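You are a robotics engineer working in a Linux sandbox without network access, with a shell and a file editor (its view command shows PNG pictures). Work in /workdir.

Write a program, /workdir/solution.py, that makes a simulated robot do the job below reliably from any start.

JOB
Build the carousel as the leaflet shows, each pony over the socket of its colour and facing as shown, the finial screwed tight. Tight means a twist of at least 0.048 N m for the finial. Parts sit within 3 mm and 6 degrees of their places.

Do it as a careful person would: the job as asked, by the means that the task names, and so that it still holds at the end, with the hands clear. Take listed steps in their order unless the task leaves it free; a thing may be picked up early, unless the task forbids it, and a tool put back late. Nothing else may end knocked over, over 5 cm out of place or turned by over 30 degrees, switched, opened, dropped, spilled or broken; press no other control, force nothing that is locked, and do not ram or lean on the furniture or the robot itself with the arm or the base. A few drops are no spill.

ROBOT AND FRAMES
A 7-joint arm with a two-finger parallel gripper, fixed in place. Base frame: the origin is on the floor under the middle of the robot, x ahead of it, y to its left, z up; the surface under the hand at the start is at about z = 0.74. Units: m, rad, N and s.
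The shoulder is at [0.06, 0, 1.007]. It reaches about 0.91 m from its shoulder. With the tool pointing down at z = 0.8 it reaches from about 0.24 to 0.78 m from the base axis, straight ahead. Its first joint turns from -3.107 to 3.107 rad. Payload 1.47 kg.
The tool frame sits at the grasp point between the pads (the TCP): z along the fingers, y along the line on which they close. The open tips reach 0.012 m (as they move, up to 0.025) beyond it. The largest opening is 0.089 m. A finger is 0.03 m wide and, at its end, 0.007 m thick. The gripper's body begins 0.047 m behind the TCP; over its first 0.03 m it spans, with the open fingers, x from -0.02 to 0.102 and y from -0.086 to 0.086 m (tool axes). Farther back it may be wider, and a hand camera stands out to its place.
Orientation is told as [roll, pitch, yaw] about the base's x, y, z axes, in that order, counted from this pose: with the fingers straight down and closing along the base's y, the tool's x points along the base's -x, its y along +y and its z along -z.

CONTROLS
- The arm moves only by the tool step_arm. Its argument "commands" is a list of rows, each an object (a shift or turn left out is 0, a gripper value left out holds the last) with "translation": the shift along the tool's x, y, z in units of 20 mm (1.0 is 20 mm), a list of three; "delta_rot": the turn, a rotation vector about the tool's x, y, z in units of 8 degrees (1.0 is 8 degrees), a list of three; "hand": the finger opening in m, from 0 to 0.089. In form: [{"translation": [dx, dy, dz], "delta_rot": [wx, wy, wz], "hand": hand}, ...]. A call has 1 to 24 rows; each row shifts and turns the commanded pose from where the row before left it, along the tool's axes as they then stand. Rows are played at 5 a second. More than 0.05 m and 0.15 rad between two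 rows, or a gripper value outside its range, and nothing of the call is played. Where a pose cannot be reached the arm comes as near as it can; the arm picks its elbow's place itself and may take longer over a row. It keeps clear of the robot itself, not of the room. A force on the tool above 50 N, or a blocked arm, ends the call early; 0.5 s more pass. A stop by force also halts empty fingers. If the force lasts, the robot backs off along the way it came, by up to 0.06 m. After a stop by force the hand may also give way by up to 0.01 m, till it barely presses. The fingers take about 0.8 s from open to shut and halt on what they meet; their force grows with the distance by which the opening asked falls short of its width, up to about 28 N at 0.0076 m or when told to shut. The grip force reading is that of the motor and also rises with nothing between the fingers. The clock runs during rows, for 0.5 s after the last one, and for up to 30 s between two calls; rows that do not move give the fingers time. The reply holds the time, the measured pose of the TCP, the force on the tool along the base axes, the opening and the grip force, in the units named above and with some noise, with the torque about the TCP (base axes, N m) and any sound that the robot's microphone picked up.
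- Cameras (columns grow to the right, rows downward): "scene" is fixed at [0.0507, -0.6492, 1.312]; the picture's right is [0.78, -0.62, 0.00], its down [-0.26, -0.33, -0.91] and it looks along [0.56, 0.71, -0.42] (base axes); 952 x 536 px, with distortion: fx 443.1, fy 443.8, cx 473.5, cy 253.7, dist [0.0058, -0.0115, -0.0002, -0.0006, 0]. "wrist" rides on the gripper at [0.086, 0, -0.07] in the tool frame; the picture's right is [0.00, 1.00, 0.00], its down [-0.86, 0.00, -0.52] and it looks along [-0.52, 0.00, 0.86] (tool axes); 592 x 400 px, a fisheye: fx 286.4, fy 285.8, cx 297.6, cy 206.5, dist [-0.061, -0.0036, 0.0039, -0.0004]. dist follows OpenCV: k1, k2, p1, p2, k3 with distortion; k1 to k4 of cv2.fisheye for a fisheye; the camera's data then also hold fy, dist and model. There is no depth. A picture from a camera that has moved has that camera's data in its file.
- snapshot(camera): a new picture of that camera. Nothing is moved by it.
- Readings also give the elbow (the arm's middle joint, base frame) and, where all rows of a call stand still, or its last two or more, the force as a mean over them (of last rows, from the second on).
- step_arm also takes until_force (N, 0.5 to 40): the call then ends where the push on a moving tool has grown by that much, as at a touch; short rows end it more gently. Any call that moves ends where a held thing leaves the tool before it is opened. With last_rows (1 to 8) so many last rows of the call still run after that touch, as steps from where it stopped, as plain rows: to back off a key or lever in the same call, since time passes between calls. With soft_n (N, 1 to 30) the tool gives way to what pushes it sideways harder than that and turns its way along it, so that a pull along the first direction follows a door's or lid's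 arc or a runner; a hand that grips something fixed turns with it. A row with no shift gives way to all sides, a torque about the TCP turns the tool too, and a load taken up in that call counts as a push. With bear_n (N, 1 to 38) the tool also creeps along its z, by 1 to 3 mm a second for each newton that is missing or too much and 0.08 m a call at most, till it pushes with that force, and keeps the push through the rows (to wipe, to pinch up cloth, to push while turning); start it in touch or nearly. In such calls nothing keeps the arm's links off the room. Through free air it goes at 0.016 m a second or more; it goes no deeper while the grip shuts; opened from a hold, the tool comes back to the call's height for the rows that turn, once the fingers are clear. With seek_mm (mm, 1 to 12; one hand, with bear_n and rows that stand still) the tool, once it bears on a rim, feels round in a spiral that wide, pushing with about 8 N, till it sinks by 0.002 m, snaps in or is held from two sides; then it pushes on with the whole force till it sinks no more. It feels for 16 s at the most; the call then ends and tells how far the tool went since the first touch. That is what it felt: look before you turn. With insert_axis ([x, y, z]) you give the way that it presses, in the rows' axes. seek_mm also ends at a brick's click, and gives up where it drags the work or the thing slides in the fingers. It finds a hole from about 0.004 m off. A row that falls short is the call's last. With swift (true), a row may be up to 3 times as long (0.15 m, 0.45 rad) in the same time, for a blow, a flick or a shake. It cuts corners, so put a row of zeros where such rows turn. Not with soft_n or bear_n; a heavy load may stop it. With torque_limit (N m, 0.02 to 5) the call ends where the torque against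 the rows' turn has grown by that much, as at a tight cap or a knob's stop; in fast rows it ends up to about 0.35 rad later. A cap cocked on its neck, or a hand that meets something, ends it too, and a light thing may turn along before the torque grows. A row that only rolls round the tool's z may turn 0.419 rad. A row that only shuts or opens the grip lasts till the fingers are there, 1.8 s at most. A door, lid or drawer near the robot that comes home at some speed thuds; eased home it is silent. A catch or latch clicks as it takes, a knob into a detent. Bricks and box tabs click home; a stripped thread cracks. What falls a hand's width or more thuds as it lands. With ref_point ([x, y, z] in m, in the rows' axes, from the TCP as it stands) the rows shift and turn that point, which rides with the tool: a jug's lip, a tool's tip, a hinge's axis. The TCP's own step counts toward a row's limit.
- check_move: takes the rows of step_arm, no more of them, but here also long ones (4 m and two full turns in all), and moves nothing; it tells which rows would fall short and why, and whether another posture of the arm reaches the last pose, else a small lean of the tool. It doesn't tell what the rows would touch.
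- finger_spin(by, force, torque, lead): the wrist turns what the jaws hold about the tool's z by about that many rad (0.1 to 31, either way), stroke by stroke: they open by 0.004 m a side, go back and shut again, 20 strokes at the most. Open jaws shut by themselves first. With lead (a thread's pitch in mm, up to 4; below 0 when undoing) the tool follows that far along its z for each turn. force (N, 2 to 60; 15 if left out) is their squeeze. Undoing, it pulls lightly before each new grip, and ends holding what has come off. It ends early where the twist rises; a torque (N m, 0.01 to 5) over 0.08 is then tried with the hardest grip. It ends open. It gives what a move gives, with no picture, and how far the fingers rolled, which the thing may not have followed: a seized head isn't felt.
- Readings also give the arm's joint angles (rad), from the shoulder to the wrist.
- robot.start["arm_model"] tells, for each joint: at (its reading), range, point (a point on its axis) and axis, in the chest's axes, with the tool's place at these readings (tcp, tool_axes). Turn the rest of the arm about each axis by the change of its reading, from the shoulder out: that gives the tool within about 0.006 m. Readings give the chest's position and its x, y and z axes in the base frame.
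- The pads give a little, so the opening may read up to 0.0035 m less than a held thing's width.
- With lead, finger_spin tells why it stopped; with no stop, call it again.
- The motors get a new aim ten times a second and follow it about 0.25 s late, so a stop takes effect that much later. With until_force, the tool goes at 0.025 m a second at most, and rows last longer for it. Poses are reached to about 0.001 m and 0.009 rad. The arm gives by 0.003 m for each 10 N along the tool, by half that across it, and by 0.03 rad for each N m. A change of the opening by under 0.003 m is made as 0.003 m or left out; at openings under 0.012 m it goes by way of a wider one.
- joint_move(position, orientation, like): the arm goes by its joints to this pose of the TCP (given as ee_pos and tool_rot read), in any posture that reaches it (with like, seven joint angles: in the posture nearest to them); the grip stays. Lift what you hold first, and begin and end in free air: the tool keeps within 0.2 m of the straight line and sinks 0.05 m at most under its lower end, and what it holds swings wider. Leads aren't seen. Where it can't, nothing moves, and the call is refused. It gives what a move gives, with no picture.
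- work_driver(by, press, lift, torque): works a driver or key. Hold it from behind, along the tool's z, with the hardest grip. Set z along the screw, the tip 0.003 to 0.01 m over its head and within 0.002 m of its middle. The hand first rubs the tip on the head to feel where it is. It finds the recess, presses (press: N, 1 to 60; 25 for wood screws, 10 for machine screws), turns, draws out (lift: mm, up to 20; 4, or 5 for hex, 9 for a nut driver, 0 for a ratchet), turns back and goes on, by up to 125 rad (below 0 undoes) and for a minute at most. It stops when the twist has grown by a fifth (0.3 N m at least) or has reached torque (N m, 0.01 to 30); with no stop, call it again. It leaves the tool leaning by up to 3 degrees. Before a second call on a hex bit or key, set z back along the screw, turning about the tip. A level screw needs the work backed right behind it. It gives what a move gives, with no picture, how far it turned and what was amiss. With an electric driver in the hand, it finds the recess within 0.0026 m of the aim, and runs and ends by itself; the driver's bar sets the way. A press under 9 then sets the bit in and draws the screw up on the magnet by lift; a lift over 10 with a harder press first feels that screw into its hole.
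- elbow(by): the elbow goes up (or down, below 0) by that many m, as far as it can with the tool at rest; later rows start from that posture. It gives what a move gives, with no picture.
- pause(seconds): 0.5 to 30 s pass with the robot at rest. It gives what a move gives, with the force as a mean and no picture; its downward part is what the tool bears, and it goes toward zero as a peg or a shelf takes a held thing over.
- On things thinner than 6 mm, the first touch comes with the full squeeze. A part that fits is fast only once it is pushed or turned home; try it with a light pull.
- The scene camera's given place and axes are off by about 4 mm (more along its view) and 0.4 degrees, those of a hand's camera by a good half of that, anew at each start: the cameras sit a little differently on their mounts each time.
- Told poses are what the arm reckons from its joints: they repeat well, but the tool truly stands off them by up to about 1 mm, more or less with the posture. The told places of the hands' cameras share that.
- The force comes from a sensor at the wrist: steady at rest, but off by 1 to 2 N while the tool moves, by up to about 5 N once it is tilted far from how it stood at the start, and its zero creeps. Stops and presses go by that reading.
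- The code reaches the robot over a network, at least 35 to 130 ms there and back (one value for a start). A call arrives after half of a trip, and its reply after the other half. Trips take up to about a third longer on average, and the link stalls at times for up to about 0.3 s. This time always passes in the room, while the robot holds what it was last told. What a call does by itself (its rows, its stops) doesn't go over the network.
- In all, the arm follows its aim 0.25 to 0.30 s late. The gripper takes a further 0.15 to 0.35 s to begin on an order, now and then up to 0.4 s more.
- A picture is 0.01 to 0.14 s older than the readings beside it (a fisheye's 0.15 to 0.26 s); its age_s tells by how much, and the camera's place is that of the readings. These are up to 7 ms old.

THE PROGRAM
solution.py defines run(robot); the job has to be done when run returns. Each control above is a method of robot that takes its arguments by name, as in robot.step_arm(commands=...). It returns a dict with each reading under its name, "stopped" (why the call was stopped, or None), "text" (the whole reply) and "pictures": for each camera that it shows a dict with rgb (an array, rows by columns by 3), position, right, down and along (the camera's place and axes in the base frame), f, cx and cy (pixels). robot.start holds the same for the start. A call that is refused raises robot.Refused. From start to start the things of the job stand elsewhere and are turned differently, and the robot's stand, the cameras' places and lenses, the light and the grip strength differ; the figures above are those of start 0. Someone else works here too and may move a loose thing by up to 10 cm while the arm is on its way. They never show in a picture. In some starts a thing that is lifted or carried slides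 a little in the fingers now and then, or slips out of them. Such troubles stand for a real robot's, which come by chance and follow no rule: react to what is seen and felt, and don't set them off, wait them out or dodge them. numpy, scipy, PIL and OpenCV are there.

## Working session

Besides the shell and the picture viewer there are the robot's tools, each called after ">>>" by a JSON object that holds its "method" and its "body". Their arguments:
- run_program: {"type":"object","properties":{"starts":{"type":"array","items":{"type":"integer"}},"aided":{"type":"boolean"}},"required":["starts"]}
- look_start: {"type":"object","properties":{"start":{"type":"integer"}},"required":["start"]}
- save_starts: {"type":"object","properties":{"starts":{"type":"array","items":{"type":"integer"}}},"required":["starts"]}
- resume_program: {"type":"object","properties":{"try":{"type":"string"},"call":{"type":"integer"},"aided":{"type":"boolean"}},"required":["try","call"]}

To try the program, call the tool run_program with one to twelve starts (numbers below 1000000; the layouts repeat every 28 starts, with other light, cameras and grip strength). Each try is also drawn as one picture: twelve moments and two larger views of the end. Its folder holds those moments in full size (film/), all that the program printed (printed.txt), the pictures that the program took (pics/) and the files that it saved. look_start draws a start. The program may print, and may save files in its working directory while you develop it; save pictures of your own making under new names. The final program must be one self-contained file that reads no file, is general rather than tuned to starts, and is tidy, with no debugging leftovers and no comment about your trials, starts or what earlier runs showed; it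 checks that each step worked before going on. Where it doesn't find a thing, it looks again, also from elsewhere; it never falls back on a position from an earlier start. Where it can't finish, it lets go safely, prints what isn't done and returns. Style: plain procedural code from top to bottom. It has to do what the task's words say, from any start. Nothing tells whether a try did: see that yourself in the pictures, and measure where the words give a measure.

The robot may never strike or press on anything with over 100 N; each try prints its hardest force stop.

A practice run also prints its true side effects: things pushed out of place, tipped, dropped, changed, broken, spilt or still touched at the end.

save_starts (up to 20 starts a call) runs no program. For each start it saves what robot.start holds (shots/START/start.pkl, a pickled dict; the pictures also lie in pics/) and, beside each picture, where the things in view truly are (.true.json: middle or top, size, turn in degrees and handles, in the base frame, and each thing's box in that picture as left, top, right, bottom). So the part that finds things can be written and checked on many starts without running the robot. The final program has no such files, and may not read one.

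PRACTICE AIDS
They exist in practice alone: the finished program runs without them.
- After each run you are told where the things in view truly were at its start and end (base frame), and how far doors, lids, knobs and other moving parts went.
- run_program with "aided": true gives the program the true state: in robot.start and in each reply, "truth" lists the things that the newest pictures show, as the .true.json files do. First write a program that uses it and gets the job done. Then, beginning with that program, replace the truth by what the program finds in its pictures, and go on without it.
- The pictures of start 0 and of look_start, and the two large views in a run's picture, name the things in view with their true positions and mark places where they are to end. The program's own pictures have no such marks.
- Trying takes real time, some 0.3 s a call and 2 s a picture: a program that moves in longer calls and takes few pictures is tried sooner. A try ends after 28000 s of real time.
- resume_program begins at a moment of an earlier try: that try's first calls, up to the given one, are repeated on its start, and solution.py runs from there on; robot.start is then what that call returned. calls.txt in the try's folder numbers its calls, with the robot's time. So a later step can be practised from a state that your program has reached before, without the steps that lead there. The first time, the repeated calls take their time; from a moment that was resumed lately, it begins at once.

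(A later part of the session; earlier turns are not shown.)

View /workdir/v/a.png

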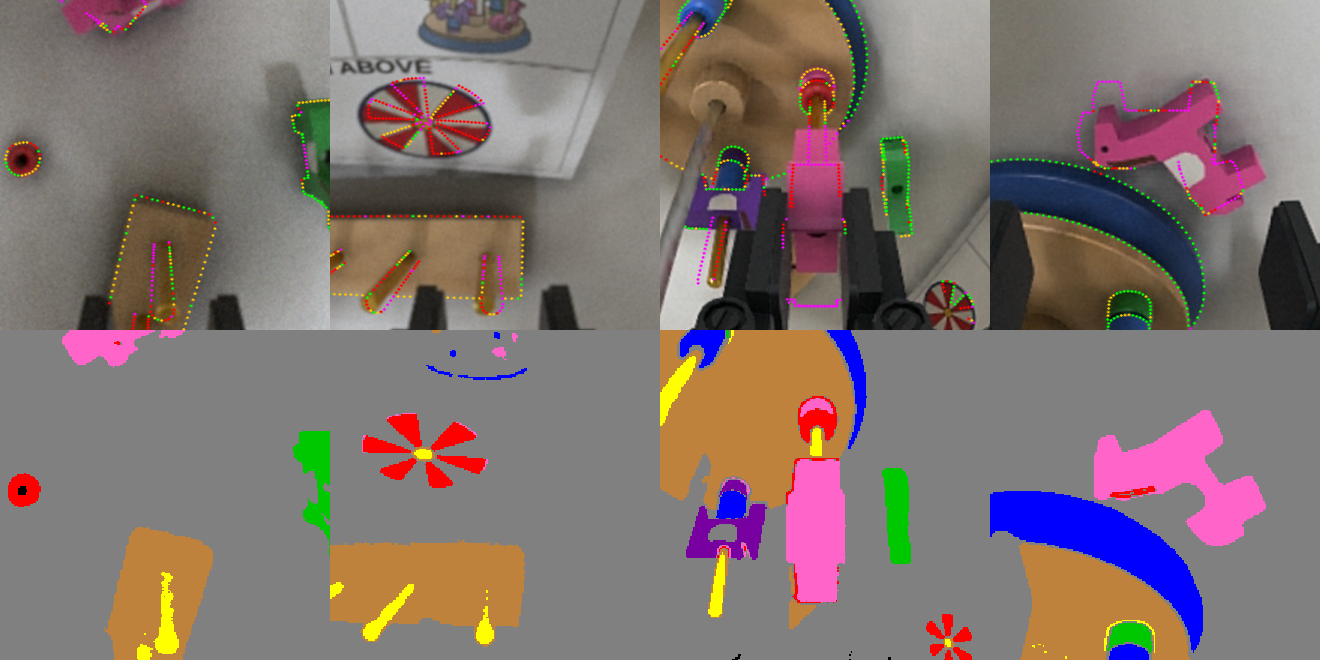

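```bash
cd /workdir && wc -l src/* && cat src/a_head.py src/b_shapes.py
```

```text
  115 src/a_head.py
  135 src/b_shapes.py
  225 src/c_vision.py
  123 src/d_find.py
  177 src/e_move.py
  130 src/f_grip.py
  137 src/g_job.py
  320 src/h_build.py
   87 src/k.py
   86 src/z_dev.py
 1535 total
"""Builds the toy carousel: ring, deck, poles, beads, ponies, column, roof and finial, in the leaflet's order.

Every part is modelled as a set of convex, coloured pieces. The same models serve to find the parts in the
hand camera's pictures, to measure them on the table and in the fingers, and to keep the hand clear of them.
Poses are 4 x 4 matrices; a part's own frame has its origin under its bore and z along the bore.
"""
from itertools import product

import cv2
import numpy as np
from scipy.spatial import ConvexHull
from scipy.spatial.distance import cdist
from scipy.spatial.transform import Rotation

MM = 0.001
DEG = np.pi / 180
TABLE = 0.74

SHOULDER = np.array([0.06, 0.0, 1.007])
UPPER_ARM = np.array([0.0525, 0, 0.293])
FOREARM = np.array([-0.0775, 0, 0.3425])
WRIST_TO_TOOL = np.array([-0.076, 0, 0.2468])
OPEN = 0.088
IN_VIEW = 7  # this many of the hand's pieces show in its own camera

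NONE, RED, BLUE, GREEN, YELLOW, PINK, PURPLE, WOOD, BORE, IVORY, BLACK = range(11)
HUES = {RED: (-13, 12), BLUE: (205, 238), GREEN: (95, 160), PINK: (305, 346), PURPLE: (248, 292)}
SOCKETS = [('purple', PURPLE, 'long bead'), ('pink', PINK, 'short bead'),
           ('green', GREEN, 'long bead'), ('yellow', YELLOW, 'short bead')]
SOCKET_RADIUS = 56 * MM

# In mm: the width that the pads close on, the heights between which a part is that wide, and where to aim.
GRIPS = {'ring': (38, 0, 8, (7, 6, 5, 4)), 'deck': (32, 8, 34, (26, 23)), 'pole': (8, 4, 100, (88, 78)),
         'long bead': (19, 1, 27, (20, 16)), 'short bead': (19, 1, 11, (11, 9, 7)), 'pony': (53, 13, 23, (20, 17, 14)),
         'column': (29, 0, 83, (70, 60)), 'roof': (27, 31, 50, (45, 43)), 'finial': (26, 0, 14, (11, 8))}
SPINS = {'pony': [0], 'column': np.arange(22.5, 360, 45), 'roof': range(15, 360, 30)}
LENGTHS = {'pole': 104, 'long bead': 28, 'short bead': 12, 'column': 83}
APPROACH, RELEASE = 18 * MM, 9 * MM  # how much wider than a part the fingers open
MARGIN, AMPLE, TIP_GAP, RISE = 4 * MM, 16 * MM, 1.2 * MM, 60 * MM

LENGTHWISE = 45 * MM  # a grip wider than this is one on a pony's chest and tail
DROPS = {'short bead': (0, 4, 7), 'finial': (0, 4)}  # mm that a part may drop where it is set on the table
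HOVER = 14 * MM
BLUR = 0.1  # pixels by which a part may look too large or too small
SLIDES = {'ring': (0, 25, 50, 70), 'deck': (0, 25, 45), 'long bead': (0, 15, 30), 'short bead': (0, 15, 30),
          'column': (0, 15)}  # mm that a part may slide down by itself where the hand can't follow
CAMERA, SIGHT = np.array([0.086, 0, -0.07]), np.array([-0.35, 0, 0.937])
ROUND = ('foot', 'ring', 'pole', 'long bead', 'short bead', 'finial')
ON_ROD, ROD_TOP = {'ring': 18, 'deck': 26, 'column': 60, 'roof': 143, 'finial': 193}, 201
SOCKET_FLOOR, SOCKET_TOP, BELLY = 35, 46.6, 13
STOCK = (['foot', 'roof', 'deck', 'leaflet', 'full rack', 'column'] + [name + ' pony' for name, _, _ in SOCKETS]
         + ['finial'] + [bead for _, _, bead in SOCKETS] + ['ring'])
STEPS = ([('ring', None), ('deck', None)] + [('pole', i) for i in range(4)]
         + [(bead, i) for i, (_, _, bead) in enumerate(SOCKETS)]
         + [(name + ' pony', i) for i, (name, _, _) in enumerate(SOCKETS)]
         + [('column', None), ('roof', None), ('finial', None)])

TOURS = [(0.48, 1.06, -45, -90, 12), (0.56, 1.08, -60, 180, 0), (0.4, 1.04, -60, 0, 20)]
LIKE = 0.35  # how like its model a thing has to look
TWIST, PITCH = 0.08, 1.25
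ATTEMPTS = 6

S = {}


# ---------------------------------------------------------------- poses

def frame(R=None, p=(0, 0, 0)):
    T = np.eye(4)
    if R is not None:
        T[:3, :3] = R
    T[:3, 3] = p
    return T


def turn(x=0.0, y=0.0, z=0.0):
    return frame(cv2.Rodrigues(np.array([x, y, z], float))[0])


def shift(x=0.0, y=0.0, z=0.0):
    return frame(None, (x, y, z))


def back(T):
    return frame(T[:3, :3].T, -T[:3, :3].T @ T[:3, 3])


def carry(T, points):
    return points @ T[:3, :3].T + T[:3, 3]


def unit(v):
    return v / (np.linalg.norm(v, axis=-1, keepdims=True) + 1e-12)


def spin_of(T):
    return Rotation.from_matrix(T[:3, :3]).as_rotvec()


def yaw_of(T):
    return np.arctan2(T[1, 0], T[0, 0])


def lean_of(T):
    return np.arccos(np.clip(T[2, 2], -1, 1))


def wrap(angle):
    return (angle + np.pi) % (2 * np.pi) - np.pi


def aim(yaw, tilt=0.0):
    """The tool pointing down with its camera toward yaw; a positive tilt raises the camera."""
    return turn(z=yaw) @ turn(y=-tilt) @ np.diag([1.0, -1, -1, 1])


# ---------------------------------------------------------------- shapes (drawn in mm)

def piece(points, colour=NONE, facing=None):
    """A convex piece. One with `facing` is paint on another piece and is seen from that side only."""
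    points = np.array(points, float) * MM
    if facing is not None:
        facing = unit(np.array(facing, float))
        points = np.vstack([points - 0.05 * MM * facing, points + 0.05 * MM * facing])
    hull = ConvexHull(points)
    centre = (points.min(0) + points.max(0)) / 2
    radius = np.linalg.norm(points - centre, axis=1).max()
    step = np.clip(radius / 12, 3 * MM, 6 * MM) if radius < 0.12 else 14 * MM
    skin = [points]
    for a, b, c in points[hull.simplices]:
        n, m = (int(np.linalg.norm(e) / step) + 1 for e in (b - a, c - a))
        i, j = np.mgrid[0:n + 1, 0:m + 1].reshape(2, -1, 1) / np.reshape([n, m], (2, 1, 1))
        skin.append((a + i * (b - a) + j * (c - a))[(i + j)[:, 0] <= 1.001])
    skin = np.vstack(skin)
    skin = skin[np.unique(np.round(skin / step), axis=0, return_index=True)[1]]
    return {'points': points[hull.vertices], 'planes': np.unique(hull.equations.round(6), axis=0), 'skin': skin,
            'centre': centre, 'radius': radius, 'colour': colour, 'facing': facing}


def lathe(profile, sides=24, at=(0, 0), arc=None):
    angles = np.arange(sides) * 2 * np.pi / sides if arc is None else np.linspace(*arc, sides + 1) * DEG
    return [(at[0] + r * np.cos(a), at[1] + r * np.sin(a), z) for r, z in profile for a in angles]


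def slab(outline, y0, y1):
    return [(x, y, z) for x, z in outline for y in (y0, y1)]


def box(x0, x1, y0, y1, z0, z1):
    return slab([(x0, z0), (x1, z0), (x1, z1), (x0, z1)], y0, y1)


def stripes(profile, count, sides, slope):
    """Red paint on every other one of `count` sectors of a turned surface."""
    width = 360 / count
    return [piece(lathe(profile, sides, arc=(a, a + width)), RED, lathe([slope], 1, arc=(a + width / 2,) * 2)[0])
            for a in np.arange(0, 360, 2 * width)]


def pony_shape(colour):
    outlines = [[(-23.8, 13), (22.3, 13), (22.3, 27), (23.3, 31), (-21, 31), (-24.5, 29)],
                [(-23.8, 0), (-14.8, 0), (-12.8, 13.2), (-23.8, 13.2)],
                [(14, 0), (22.8, 0), (22.3, 13.2), (13, 13.2)],
                [(-24.3, 29.2), (-30.5, 22.5), (-30.7, 14), (-28.3, 13.5), (-23.6, 20)],
                [(9, 30.8), (23.3, 30.8), (25, 40), (19.5, 52), (14.3, 46.5)],
                [(25, 40), (34, 37.8), (36.8, 42.5), (35.5, 45.5), (21.5, 56), (19, 51.5)]]
    saddle = [(-8.5, 31), (8.5, 31), (7.5, 21), (3.5, 18), (-3.5, 18), (-7.5, 21)]
    return ([piece(slab(outline, -8, 8), colour) for outline in outlines] +
            [piece([(x, 8 * side, z) for x, z in saddle], NONE, (0, side, 0)) for side in (-1, 1)])


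def bead_shape(height, colour):
    return [piece(lathe([(7.7, 0), (9.3, 1.6), (9.3, height - 2), (7.3, height)]), colour)]


def pole_piece(x=0, z=0):
    tip = [(2.6, 0), (4, 1.4)]
    return piece(lathe([(r, z + h) for r, h in tip] + [(r, z + 104 - h) for r, h in tip], 16, (x, 0)), YELLOW)


def leaflet_shape():
    """An A3 board leaning back from its lower edge, facing -x, with the boldest marks of its print."""
    sin, cos = np.sin(32 * DEG), np.cos(32 * DEG)

    def mark(colour, across, up, wide, high, arc=(0, 360)):
        ring = [(across + wide * np.cos(a), up + high * np.sin(a)) for a in np.linspace(*arc, 12) * DEG]
        return piece([(v * sin, -u, v * cos) for u, v in ring + [(across, up)]], colour, (-cos, 0, sin))

    board = piece([(v * sin + t, u, v * cos) for u in (-210, 210) for v in (0, 310) for t in (0, 3)])
    return ([board, mark(BLUE, -158, 202, 25, 14), mark(BLUE, -24, 22, 28, 10, (170, 370)),
             mark(YELLOW, -153, 49, 9, 9), mark(YELLOW, -114, 85, 8, 8), mark(RED, -116, 175, 9, 9)] +
            [mark(RED, 127, 46, 32, 32, (a, a + 30)) for a in range(30, 390, 60)])


def part_shapes():
    sockets = [piece(lathe([(9.2, 7.7), (9.8, 8.4), (9.8, 19.6), (9.1, 20.4)], 24, at), colour)
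               for at, (_, colour, _) in zip(lathe([(SOCKET_RADIUS / MM, 0)], 4), SOCKETS)]
    roof = [(82, 0), (82, 6.5), (14, 30)]
    shapes = {
        'foot': [piece(lathe([(87.2, 0), (87.8, 0.6), (87.8, 10), (86.3, 11.6), (16, 18)], 64), BLUE),
                 piece(lathe([(4, 18), (4, 192), (2.3, 201)], 12))],
        'ring': [piece(lathe([(19, 0), (19, 8)], 32)), piece(lathe([(18.7, 8)], 32), IVORY, (0, 0, 1)),
                 piece(lathe([(4.6, 8.1)], 16), BORE, (0, 0, 1))],
        'deck': [piece(lathe([(77.4, 0), (78, 0.6), (78, 7), (77.4, 7.6)], 64), WOOD),
                 piece(lathe([(16, 7), (16, 34)]), WOOD)] + sockets,
        'rack': [piece(box(-85, 85, -22, 22, 0, 24.5), WOOD)],
        'full rack': [piece(box(-85, 85, -22, 22, 0, 24.5), WOOD)] + [pole_piece(x, 5) for x in (-66, -22, 22, 66)],
        'pole': [pole_piece()],
        'long bead': bead_shape(28, BLUE),
        'short bead': bead_shape(12, RED),
        'column': [piece(lathe([(15.5, 0), (15.5, 83)], 8))] + stripes([(15.5, 0), (15.5, 83)], 8, 1, (1, 0))
        + stripes([(5, 83), (15.5, 83)], 8, 1, (0, 1)) + stripes([(5, 0), (15.5, 0)], 8, 1, (0, -1)),
        'roof': [piece(lathe(roof, 48))] + stripes(roof, 12, 4, (1, 3))
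        + [piece(lathe([(14, 30), (14, 50)], 12))] + stripes([(14, 30), (14, 50)], 12, 1, (1, 0))
        + stripes([(5, 50), (14, 50)], 12, 1, (0, 1)),
        'finial': [piece(lathe([(11.9, 0), (12.8, 0.9), (12.8, 14), (6.5, 18.6)]), YELLOW),
                   piece(lathe([(6.5, 18.6), (2, 27.1), (1, 27.6)], 12), YELLOW)],
        'leaflet': leaflet_shape(),
        'stand': [piece(lathe([(85, -280), (85, 70)], 12))]}
    shapes.update({name + ' pony': pony_shape(colour) for name, colour, _ in SOCKETS})
    shapes['base'] = shapes['foot'] + [piece(p['points'] / MM + (0, 0, ON_ROD['deck']), p['colour'])
                                       for p in shapes['deck']]
    return shapes


def finger_reach(opening):
    """How far the fingertips stand beyond the TCP; they swing on links as they open."""
    return np.sqrt(0.055 ** 2 - (opening / 2 - 0.009) ** 2) - 0.030


def hand_shape(opening):
    """The gripper in the tool frame, its four fingertip pieces first."""
    gap = round(opening / MM)
    if gap not in S['hands']:
        y, tip = gap / 2, finger_reach(gap * MM) / MM
        pad = [(-11, tip), (11, tip), (15, tip - 5), (15, tip - 38), (-15, tip - 38), (-15, tip - 5)]
        pieces = [slab(pad, s * y, s * (y + 7)) for s in (-1, 1)]
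        pieces += [box(-15, 15, s * (y + 7), s * (y + 13), tip - 38, tip - 14) for s in (-1, 1)]
        pieces += [[(x, s * v, z) for v, z, w in ((y + 2, tip - 38, 15), (y + 19, tip - 38, 15), (y + 41, tip - 72, 8),
                                                  (y + 41, tip - 86, 8), (20, -60, 15)) for x in (-w, w)]
                   for s in (-1, 1)]
        pieces += [box(-21, 36, -52, 52, -48, -47) + box(-30, 36, -48, 48, -150, -125)
                   + box(-38, 38, -18, 18, -150, -125),
                   box(-57, -30, -18, 18, -130, -86),
                   slab([(99, -62), (73, -77), (88, -102), (114, -87)], -15, 15),
                   slab([(80, -88), (88, -100), (30, -135), (30, -118)], -6, 6),
                   lathe([(40, -150), (56, -165), (56, -300)], 12)]
        S['hands'][gap] = [piece(points, BLACK) for points in pieces]
    return S['hands'][gap]
```

```bash
cd /workdir && cat src/c_vision.py src/d_find.py
```

```text
# ---------------------------------------------------------------- seeing

def project(view, points):
    """Pixel places of points, by the fisheye model."""
    q = (points - view['eye'][:3, 3]) @ view['eye'][:3, :3]
    r = np.hypot(q[..., 0], q[..., 1]) + 1e-12
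    angle = np.minimum(np.arctan2(r, q[..., 2]), 1.5)
    bent = angle * np.polyval([*view['dist'][3::-1], 1], angle * angle) / r
    return q[..., :2] * bent[..., None] * view['focal'] + view['middle']


def sample(image, uv, smooth=False):
    uv = uv.astype(np.float32)
    return cv2.remap(image, uv[..., 0], uv[..., 1], cv2.INTER_LINEAR if smooth else cv2.INTER_NEAREST)


def paint(view, image, shape, T, value=None, origin=(0, 0)):
    """Draws a shape into an image, each piece in its colour or all in one value."""
    eye = carry(back(T), view['eye'][:3, 3])
    for p in shape:
        if p['facing'] is None or (eye - p['centre']) @ p['facing'] > 0:
            uv = project(view, carry(T, p['skin' if p['radius'] > 0.04 else 'points'])) - origin
            hull = cv2.convexHull(np.round(uv * 16).astype(np.int32))
            cv2.fillConvexPoly(image, hull, int(p['colour'] if value is None else value), shift=4)
    return image


def new_view(picture, tool, opening):
    told = frame(Rotation.from_matrix(np.column_stack([picture[k] for k in ('right', 'down', 'along')])).as_matrix(),
                 picture['position'])
    return {'raw': picture['rgb'], 'told': told, 'eye': told @ S['camera error'], 'tool': tool, 'opening': opening,
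            'focal': np.array([picture['f'], picture['fy']]), 'middle': np.array([picture['cx'], picture['cy']]),
            'dist': np.array(picture['dist']), 'held': list(S['held'])}


def table_white(views):
    """The colour cast, taken from the grey table that fills most of the ring within the arm's reach."""
    r, a = np.meshgrid(np.linspace(0.38, 0.65, 30), np.linspace(-30, 90, 120) * DEG)
    points = np.dstack([SHOULDER[0] + r * np.cos(a), r * np.sin(a), 0 * r + TABLE])
    rgb = np.vstack([sample(view['raw'], project(view, points)).reshape(-1, 3) for view in views]).astype(float)
    rgb = rgb[rgb.min(1) > 50]
    logs = np.log(rgb / rgb.mean(1, keepdims=True))
    white = np.median(logs, 0)
    for width in (0.1, 0.05, 0.03):
        white = np.median(logs[np.linalg.norm(logs - white, axis=1) < width], 0)
    return np.exp(white).astype(np.float32)


def develop(view):
    """Names the colour of each pixel, and marks those in which the hand does not hide the room."""
    rgb = view['raw'].astype(np.float32) / S['white']
    hue, sat, value = cv2.split(cv2.cvtColor(cv2.GaussianBlur(rgb, (0, 0), 0.6), cv2.COLOR_RGB2HSV))
    labels = np.zeros(hue.shape, np.uint8)
    vivid = (sat > 0.3) & (sat * value > 9)
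    for colour, (low, high) in HUES.items():
        labels[vivid & ((hue - low) % 360 < high - low)] = colour
    labels[(labels == RED) & (sat < 0.38)] = NONE
    warm = vivid & (hue > 18) & (hue < 68)
    labels[warm] = np.where(sat + 0.022 * (np.minimum(hue, 44) - 35) > 0.62, YELLOW, WOOD)[warm]
    plain = np.where(sat < 0.2, value, 0)
    around = np.max([cv2.erode(plain, cv2.circle(np.zeros((2 * r + 1,) * 2, np.uint8), (r, r), r, 1))
                     for r in (6, 9, 13, 18)], 0)
    spots = cv2.dilate(np.where(value < 0.6 * around, around, 0), np.ones((15, 15)))
    labels[(value < 0.68 * spots) & ((sat < 0.3) | (value < 0.4 * spots))] = BORE
    hidden = (cv2.medianBlur(view['raw'].max(2), 9) < 8).astype(np.uint8)
    paint(view, hidden, hand_shape(view['opening'])[:IN_VIEW], view['tool'], 1)
    for shape, grip in view['held']:
        paint(view, hidden, shape, view['tool'] @ grip, 1)
    view.update(rgb=rgb, labels=labels, clear=cv2.dilate(hidden, np.ones((5, 5), np.uint8)) == 0)
    return view


def first_hit(eye, rays, bodies):
    """For unit rays from the eye: how far the nearest piece of the bodies is, and its colour."""
    depth, colour = np.full(len(rays), np.inf), np.zeros(len(rays), int)
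    for shape, T in bodies:
        start, ways = carry(back(T), eye), rays @ T[:3, :3]
        for p in shape:
            to = p['centre'] - start
            near = np.flatnonzero(to @ to - np.maximum(ways @ to, 0) ** 2 < p['radius'] ** 2)
            if len(near):
                slope = ways[near] @ p['planes'][:, :3].T + 1e-12
                t = -(p['planes'][:, :3] @ start + p['planes'][:, 3]) / slope
                enter, leave = np.where(slope < 0, t, 0).max(1), np.where(slope > 0, t, np.inf).min(1)
                hit = (enter < leave) & (enter < depth[near])
                depth[near[hit]], colour[near[hit]] = enter[hit], p['colour']
    return depth, colour


def outline(view, shape, T, others):
    """Points on the visible colour borders of a shape, their outward normals and their colours."""
    eye = view['eye'][:3, 3]
    found = [np.zeros((0, 7))]
    for p in shape:
        points = carry(T, p['points'])
        way = carry(T, p['centre']) - eye
        along = unit(way)
        depth = (points - eye) @ along
        if p['colour'] == NONE or depth.min() < 0.01 or (p['facing'] is not None
                                                         and T[:3, :3] @ p['facing'] @ along > -0.15):
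            continue
        across = unit(np.cross(along, (0.31, 0.83, 0.46)))
        flat = (points - eye) @ np.column_stack([across, np.cross(along, across)]) / depth[:, None]
        loop = cv2.convexHull(flat.astype(np.float32), returnPoints=False)[:, 0]
        loop = np.append(loop, loop[0])
        run = np.append(0, np.cumsum(np.linalg.norm(np.diff(flat[loop], axis=0), axis=1)))
        marks = np.linspace(0, run[-1], int(np.clip(run[-1] * view['focal'][0] / 2.5, 12, 120)), endpoint=False) + 1e-9
        side = np.searchsorted(run, marks) - 1
        a, b = points[loop[side]], points[loop[side + 1]]
        at = a + (b - a) * ((marks - run[side]) / (run[side + 1] - run[side]))[:, None]
        normal = unit(np.cross(b - a, at - eye))
        normal *= -np.sign(normal @ along)[:, None]
        found.append(np.column_stack([at, normal, np.full(len(at), p['colour'])]))
    found = np.vstack(found)
    uv = project(view, found[:, :3])
    size = np.array(view['raw'].shape[1::-1])
    found = found[((uv > 5) & (uv < size - 6)).all(1) & (np.linalg.norm(uv - size / 2, axis=1) < size[0] / 2 - 12)]
    at, normal, colour = found[:, :3], found[:, 3:6], found[:, 6].astype(int)
    far = np.linalg.norm(at - eye, axis=1)
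    step = normal * far[:, None] / view['focal'][0]
    depth, seen = first_hit(eye, unit(np.vstack([at - 1.2 * step, at + 2 * step]) - eye), [(shape, T)] + others)
    n = len(at)
    keep = (seen[:n] == colour) & (seen[n:] != colour) & (depth[n:] > far - 6 * MM) & (depth[:n] > far - 25 * MM)
    return at[keep], normal[keep], colour[keep]


def borders(view, at, normal, colour, reach):
    """How many pixels outward of each outline point its border really lies; NaN where there is none."""
    pixel = np.linalg.norm(at - view['eye'][:3, 3], axis=1, keepdims=True) / view['focal'][0]
    s = np.arange(-reach - 3, reach + 3.1, 0.5)
    uv = project(view, at)
    uv = uv[:, None] + s[:, None] * (project(view, at + normal * pixel) - uv)[:, None]
    rgb = 150 * (sample(view['rgb'], uv, True) / 150) ** 1.8
    own = (sample(view['labels'], uv) == colour[:, None]).astype(np.float32)
    change = np.roll(rgb, -1, 1) - np.roll(rgb, 1, 1)
    grey = change.mean(2)
    strength = np.hypot(np.linalg.norm(change - grey[..., None], axis=2), 0.3 * grey)
    gate = sum(np.roll(own, k, 1) for k in (2, 3, 4)) * sum(1 - np.roll(own, -k, 1) for k in (2, 3, 4)) / 9
    ivory, bore = colour == IVORY, colour == BORE
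    strength[ivory], strength[bore] = np.maximum(-grey[ivory], 0), np.maximum(grey[bore], 0)
    gate[ivory] = np.roll(np.ptp(rgb, axis=2) < 0.35 * rgb.max(2), 4, 1)[ivory]
    merit = strength * (gate > 0.3) * np.sqrt(gate) * (np.abs(s) <= reach) / (1 + (s / reach) ** 2)
    best = merit.argmax(1)
    spot = s[best][:, None]
    for _ in range(3):
        weight = strength ** 2 * np.exp(-0.5 * ((s - spot) / 1.1) ** 2) + 1e-9
        spot = (weight * s).sum(1, keepdims=True) / weight.sum(1, keepdims=True)
    return np.where(merit.max(1) > 0.8, spot[:, 0], np.nan)


def hand_bodies(view, with_held=True):
    held = [(shape, view['tool'] @ grip) for shape, grip in view['held'] if with_held]
    return [(hand_shape(view['opening'])[:IN_VIEW], view['tool'])] + held


def equations(view, shape, T, others, reach, pivot):
    """Rows that tie the border offsets to a small motion of the shape, to blur, and to a motion of the camera."""
    at, normal, colour = outline(view, shape, T, others)
    if not len(at):
        return np.zeros((0, 13)), np.zeros(0)
    offset = borders(view, at, normal, colour, reach)
    eye, R = view['eye'][:3, 3], view['eye'][:3, :3]
    normal = normal * view['focal'][0] / np.linalg.norm(at - eye, axis=1, keepdims=True)
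    return np.hstack([normal, np.cross(at - pivot, normal), np.where(colour == BORE, -1, 1)[:, None],
                      -normal @ R, -np.cross(at - eye, normal) @ R]), offset


def solve(A, offset, prior, moved, scale):
    """Robust least squares; `prior` weighs the motion made so far, `moved`, back toward zero."""
    A, offset = A[np.isfinite(offset)], offset[np.isfinite(offset)]
    x = np.zeros(A.shape[1])
    for width in (4 * scale, 2 * scale, scale, scale):
        w = 1 / (1 + ((A @ x - offset) / width) ** 2)
        x = np.linalg.solve((A.T * w) @ A + prior, (A.T * w) @ offset - prior @ moved)
    return x


def nudged(T, x, pivot=None):
    pivot = T[:3, 3] if pivot is None else pivot
    return shift(*(pivot + x[:3])) @ turn(*x[3:6]) @ shift(*-pivot) @ T


def fit(views, shape, T, slack, others=(), reaches=(8, 4, 2, 2), axes=None, pivot=None):
    """Fits a shape's pose to the views; `slack` tells how freely it may shift along and turn about the axes.

    A pivot is given for a part in the fingers. Returns the pose, the share of the outline that the pictures
    confirm, and the number of outline points.
    """
    both = np.eye(7)
    both[:6, :6] = np.kron(np.eye(2), np.eye(3) if axes is None else axes)
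    prior = both @ np.diag(1 / np.maximum([*slack, BLUR], 1e-6) ** 2) @ both.T
    moved = np.zeros(7)
    for reach in reaches:
        centre = T[:3, 3] if pivot is None else pivot
        rows = [equations(view, shape, T, list(others) + hand_bodies(view, pivot is None), reach, centre)
                for view in views]
        A, offset = np.vstack([a[:, :7] for a, _ in rows]), np.concatenate([b for _, b in rows])
        x = solve(A, offset, prior, moved, max(0.5, reach / 6))
        T = nudged(T, x, centre)
        moved[:6] += x[:6]
    return T, (np.abs(A @ x - offset) < 1.2).sum() / max(len(offset), 1), len(offset)


def calibrate(views, parts):
    """Finds how the camera sits on its mount, from parts that stood still while it moved round them."""
    flat = [1, 1, 1e-6, 1e-6, 1e-6, 1, BLUR]
    prior = np.diag(1 / np.array(flat * len(parts) + [0.5 * MM] * 3 + [0.001] * 3) ** 2)
    moved = np.zeros(len(prior))
    for reach in (10, 6, 3, 2, 2):
        blocks, offsets = [], []
        for view, (i, part) in product(views, enumerate(parts)):
            others = bodies(without=[part]) + hand_bodies(view)
            rows, offset = equations(view, shape_of(part), part['pose'], others, reach, part['pose'][:3, 3])
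            block = np.zeros((len(rows), len(prior)))
            block[:, 7 * i:7 * i + 7], block[:, -6:] = rows[:, :7], rows[:, 7:]
            blocks.append(block)
            offsets.append(offset)
        x = solve(np.vstack(blocks), np.concatenate(offsets), prior, moved, max(0.6, reach / 5))
        moved[-6:] += x[-6:]
        for i, part in enumerate(parts):
            part['pose'] = nudged(part['pose'], x[7 * i:])
        S['camera error'] = S['camera error'] @ shift(*x[-6:-3]) @ turn(*x[-3:])
        for view in views:
            view['eye'] = view['told'] @ S['camera error']

# ---------------------------------------------------------------- finding things on the table

ON_TABLE = [0.05, 0.05, 0, 0, 0, 1]


def shape_of(part):
    return S['shapes'][part['kind']]


def bodies(without=()):
    return [(shape_of(part), part['pose']) for part in S['parts']
            if part['pose'] is not None and not any(part is other for other in without)]


def rests(kind, fallen):
    """The poses in which a part can lie on the table, and the yaws that tell each of them apart."""
    pony = kind.endswith('pony')
    period = {'deck': 360, 'base': 360, 'leaflet': 360, 'full rack': 180, 'rack': 180, 'column': 90, 'roof': 60}.get(kind, 1)
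    count = {'deck': 24, 'base': 24, 'leaflet': 36, 'full rack': 18, 'rack': 18, 'column': 3, 'roof': 4}.get(kind, 1)
    poses = [turn(z=a * DEG) for a in (range(0, 360, 15) if pony else np.arange(count) * period / count)]
    if fallen and pony:
        poses += [turn(z=a * DEG) @ turn(x=side * 90 * DEG) for a in range(0, 360, 15) for side in (-1, 1)]
    elif fallen and kind in ('pole', 'long bead', 'short bead', 'column', 'finial'):
        rolls = (22.5, 67.5) if kind == 'column' else (0,)
        lying = [turn(z=a * DEG) @ turn(y=90 * DEG) @ turn(z=roll * DEG) for roll in rolls
                 for a in range(0, 360 if kind == 'finial' else 180, 10 if kind == 'pole' else 15)]
        poses = lying if kind == 'pole' else poses + lying
    points = np.vstack([p['points'] for p in S['shapes'][kind]])
    return [shift(z=TABLE - carry(T, points)[:, 2].min()) @ T for T in poses]


def unexplained(view, known):
    """The view's colour labels, and where neither the hand nor a known thing covers the picture."""
    covered = np.zeros_like(view['labels'])
    for shape, T in known:
        paint(view, covered, [p for p in shape if p['facing'] is None], T, 1)
    return view['clear'] & (cv2.dilate(covered, np.ones((3, 3), np.uint8)) == 0)


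def overlap(view, free, shape, T, colours):
    """Drawn against seen colours round a pose: pixels in common and in all for each colour, and the offset."""
    uv = project(view, carry(T, np.vstack([p['points'][::2] for p in shape if p['colour'] in colours])))
    low = np.maximum(uv.min(0) - 6, 0).astype(int)
    high = np.minimum(uv.max(0) + 7, free.shape[::-1]).astype(int)
    if (high - low < 8).any():
        return np.zeros((len(colours), 2))
    window = np.s_[low[1]:high[1], low[0]:high[0]]
    drawn = paint(view, np.zeros_like(view['labels'][window]), shape, T, None, low)[free[window]]
    seen = view['labels'][window][free[window]]
    return np.array([[((drawn == c) & (seen == c)).sum(), ((drawn == c) | (seen == c)).sum()] for c in colours])


def likeness(views, frees, shape, T):
    colours = sorted({p['colour'] for p in shape} - {NONE, IVORY})
    common, whole = sum(overlap(view, free, shape, T, colours) for view, free in zip(views, frees)).T
    return np.mean(common / (whole + 10))


def seeds(views, frees, colour, height, size, count):
    """Places where the views agree that there is a patch of this colour and about this size."""
    cell = 4 * MM
    x, y = np.arange(-0.3, 1.0, cell), np.arange(-0.8, 1.0, cell)
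    grid = np.dstack([*np.meshgrid(x, y), np.full((len(y), len(x)), height)])
    hits, looks = 0, 0
    for view, free in zip(views, frees):
        uv = project(view, grid)
        weight = unit(view['eye'][:3, 3] - grid)[..., 2] ** 4
        hits = hits + weight * sample(((view['labels'] == colour) & free).astype(np.float32), uv, True)
        looks = looks + weight * sample(free.astype(np.float32), uv)
    share = hits / np.maximum(looks, 0.1)
    blob = cv2.GaussianBlur(share, (0, 0), size / cell / 1.6) - cv2.GaussianBlur(share, (0, 0), size / cell * 1.4)
    radius = np.linalg.norm(grid[..., :2] - SHOULDER[:2], axis=2)
    peak = (blob >= cv2.dilate(blob, np.ones((7, 7)))) & (blob > 0.03) & (radius > 0.17) & (radius < 0.95)
    return grid[peak][np.argsort(-blob[peak])[:count]]


def climb(views, frees, shape, T, size):
    """Shifts and turns a pose over the table for as long as that makes it look more like the pictures."""
    best = likeness(views, frees, shape, T)
    for step in np.array([0.4, 0.4, 0.2, 0.2, 0.1]):
        for move in np.diag([size, size, 0, 0, 0, 0.5])[[0, 1, 5]] * step:
            for trial in (nudged(T, move), nudged(T, -move)):
                score = likeness(views, frees, shape, trial)
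                if score > best:
                    best, T = score, trial
    return T


def landmarks(kind):
    """The colour, middle and size of each patch that a search for this kind of part can start from."""
    shape = S['shapes'][kind]
    colour = BORE if kind == 'ring' else next(p['colour'] for p in shape if p['colour'])
    groups = [shape[1:2], shape[3:4], shape[6:]] if kind == 'leaflet' else [
        [p for p in shape if p['colour'] == colour]]
    for group in groups:
        points = np.vstack([p['skin'] for p in group])
        middle = points.mean(0)
        size = np.linalg.norm(points - middle, axis=1).mean()
        yield group[0]['colour'], middle, min(size, 0.02 if kind in ('pole', 'column') else 0.06)


def find(kind, views, known, fallen):
    """The likeliest pose of a part of this kind that no known thing accounts for, and how like it looks."""
    shape = S['shapes'][kind]
    poses = rests(kind, fallen)
    frees = [unexplained(view, known) for view in views]
    trials = []
    for colour, middle, size in landmarks(kind):
        heights = [round(carry(T, middle)[2], 3) for T in poses]
        for height in set(heights):
            for seed in seeds(views, frees, colour, height, size, 5):
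                shown = [sample(view['clear'] * 1.0, project(view, seed[None, None])).item() for view in views]
                order = np.argsort([np.linalg.norm(view['eye'][:3, 3] - seed) for view in views] - np.array(shown))[:2]
                best = [views[i] for i in order], [frees[i] for i in order]
                tries = [shift(*(seed - carry(T, middle))[:2]) @ T for T, z in zip(poses, heights) if z == height]
                scores = [likeness(*best, shape, T) for T in tries]
                trials += [(scores[i], tries[i], best, size) for i in np.argsort(scores)[::-1][:3]]
    results = [(0, None)]
    for _, T, best, size in sorted(trials, key=lambda trial: -trial[0])[:8]:
        T, share, _ = fit(best[0], shape, climb(*best, shape, T, size), ON_TABLE, known, (8, 4, 2))
        results.append((np.sqrt(likeness(views, frees, shape, T) * share), T))
    return max(results, key=lambda result: result[0])[::-1]
```

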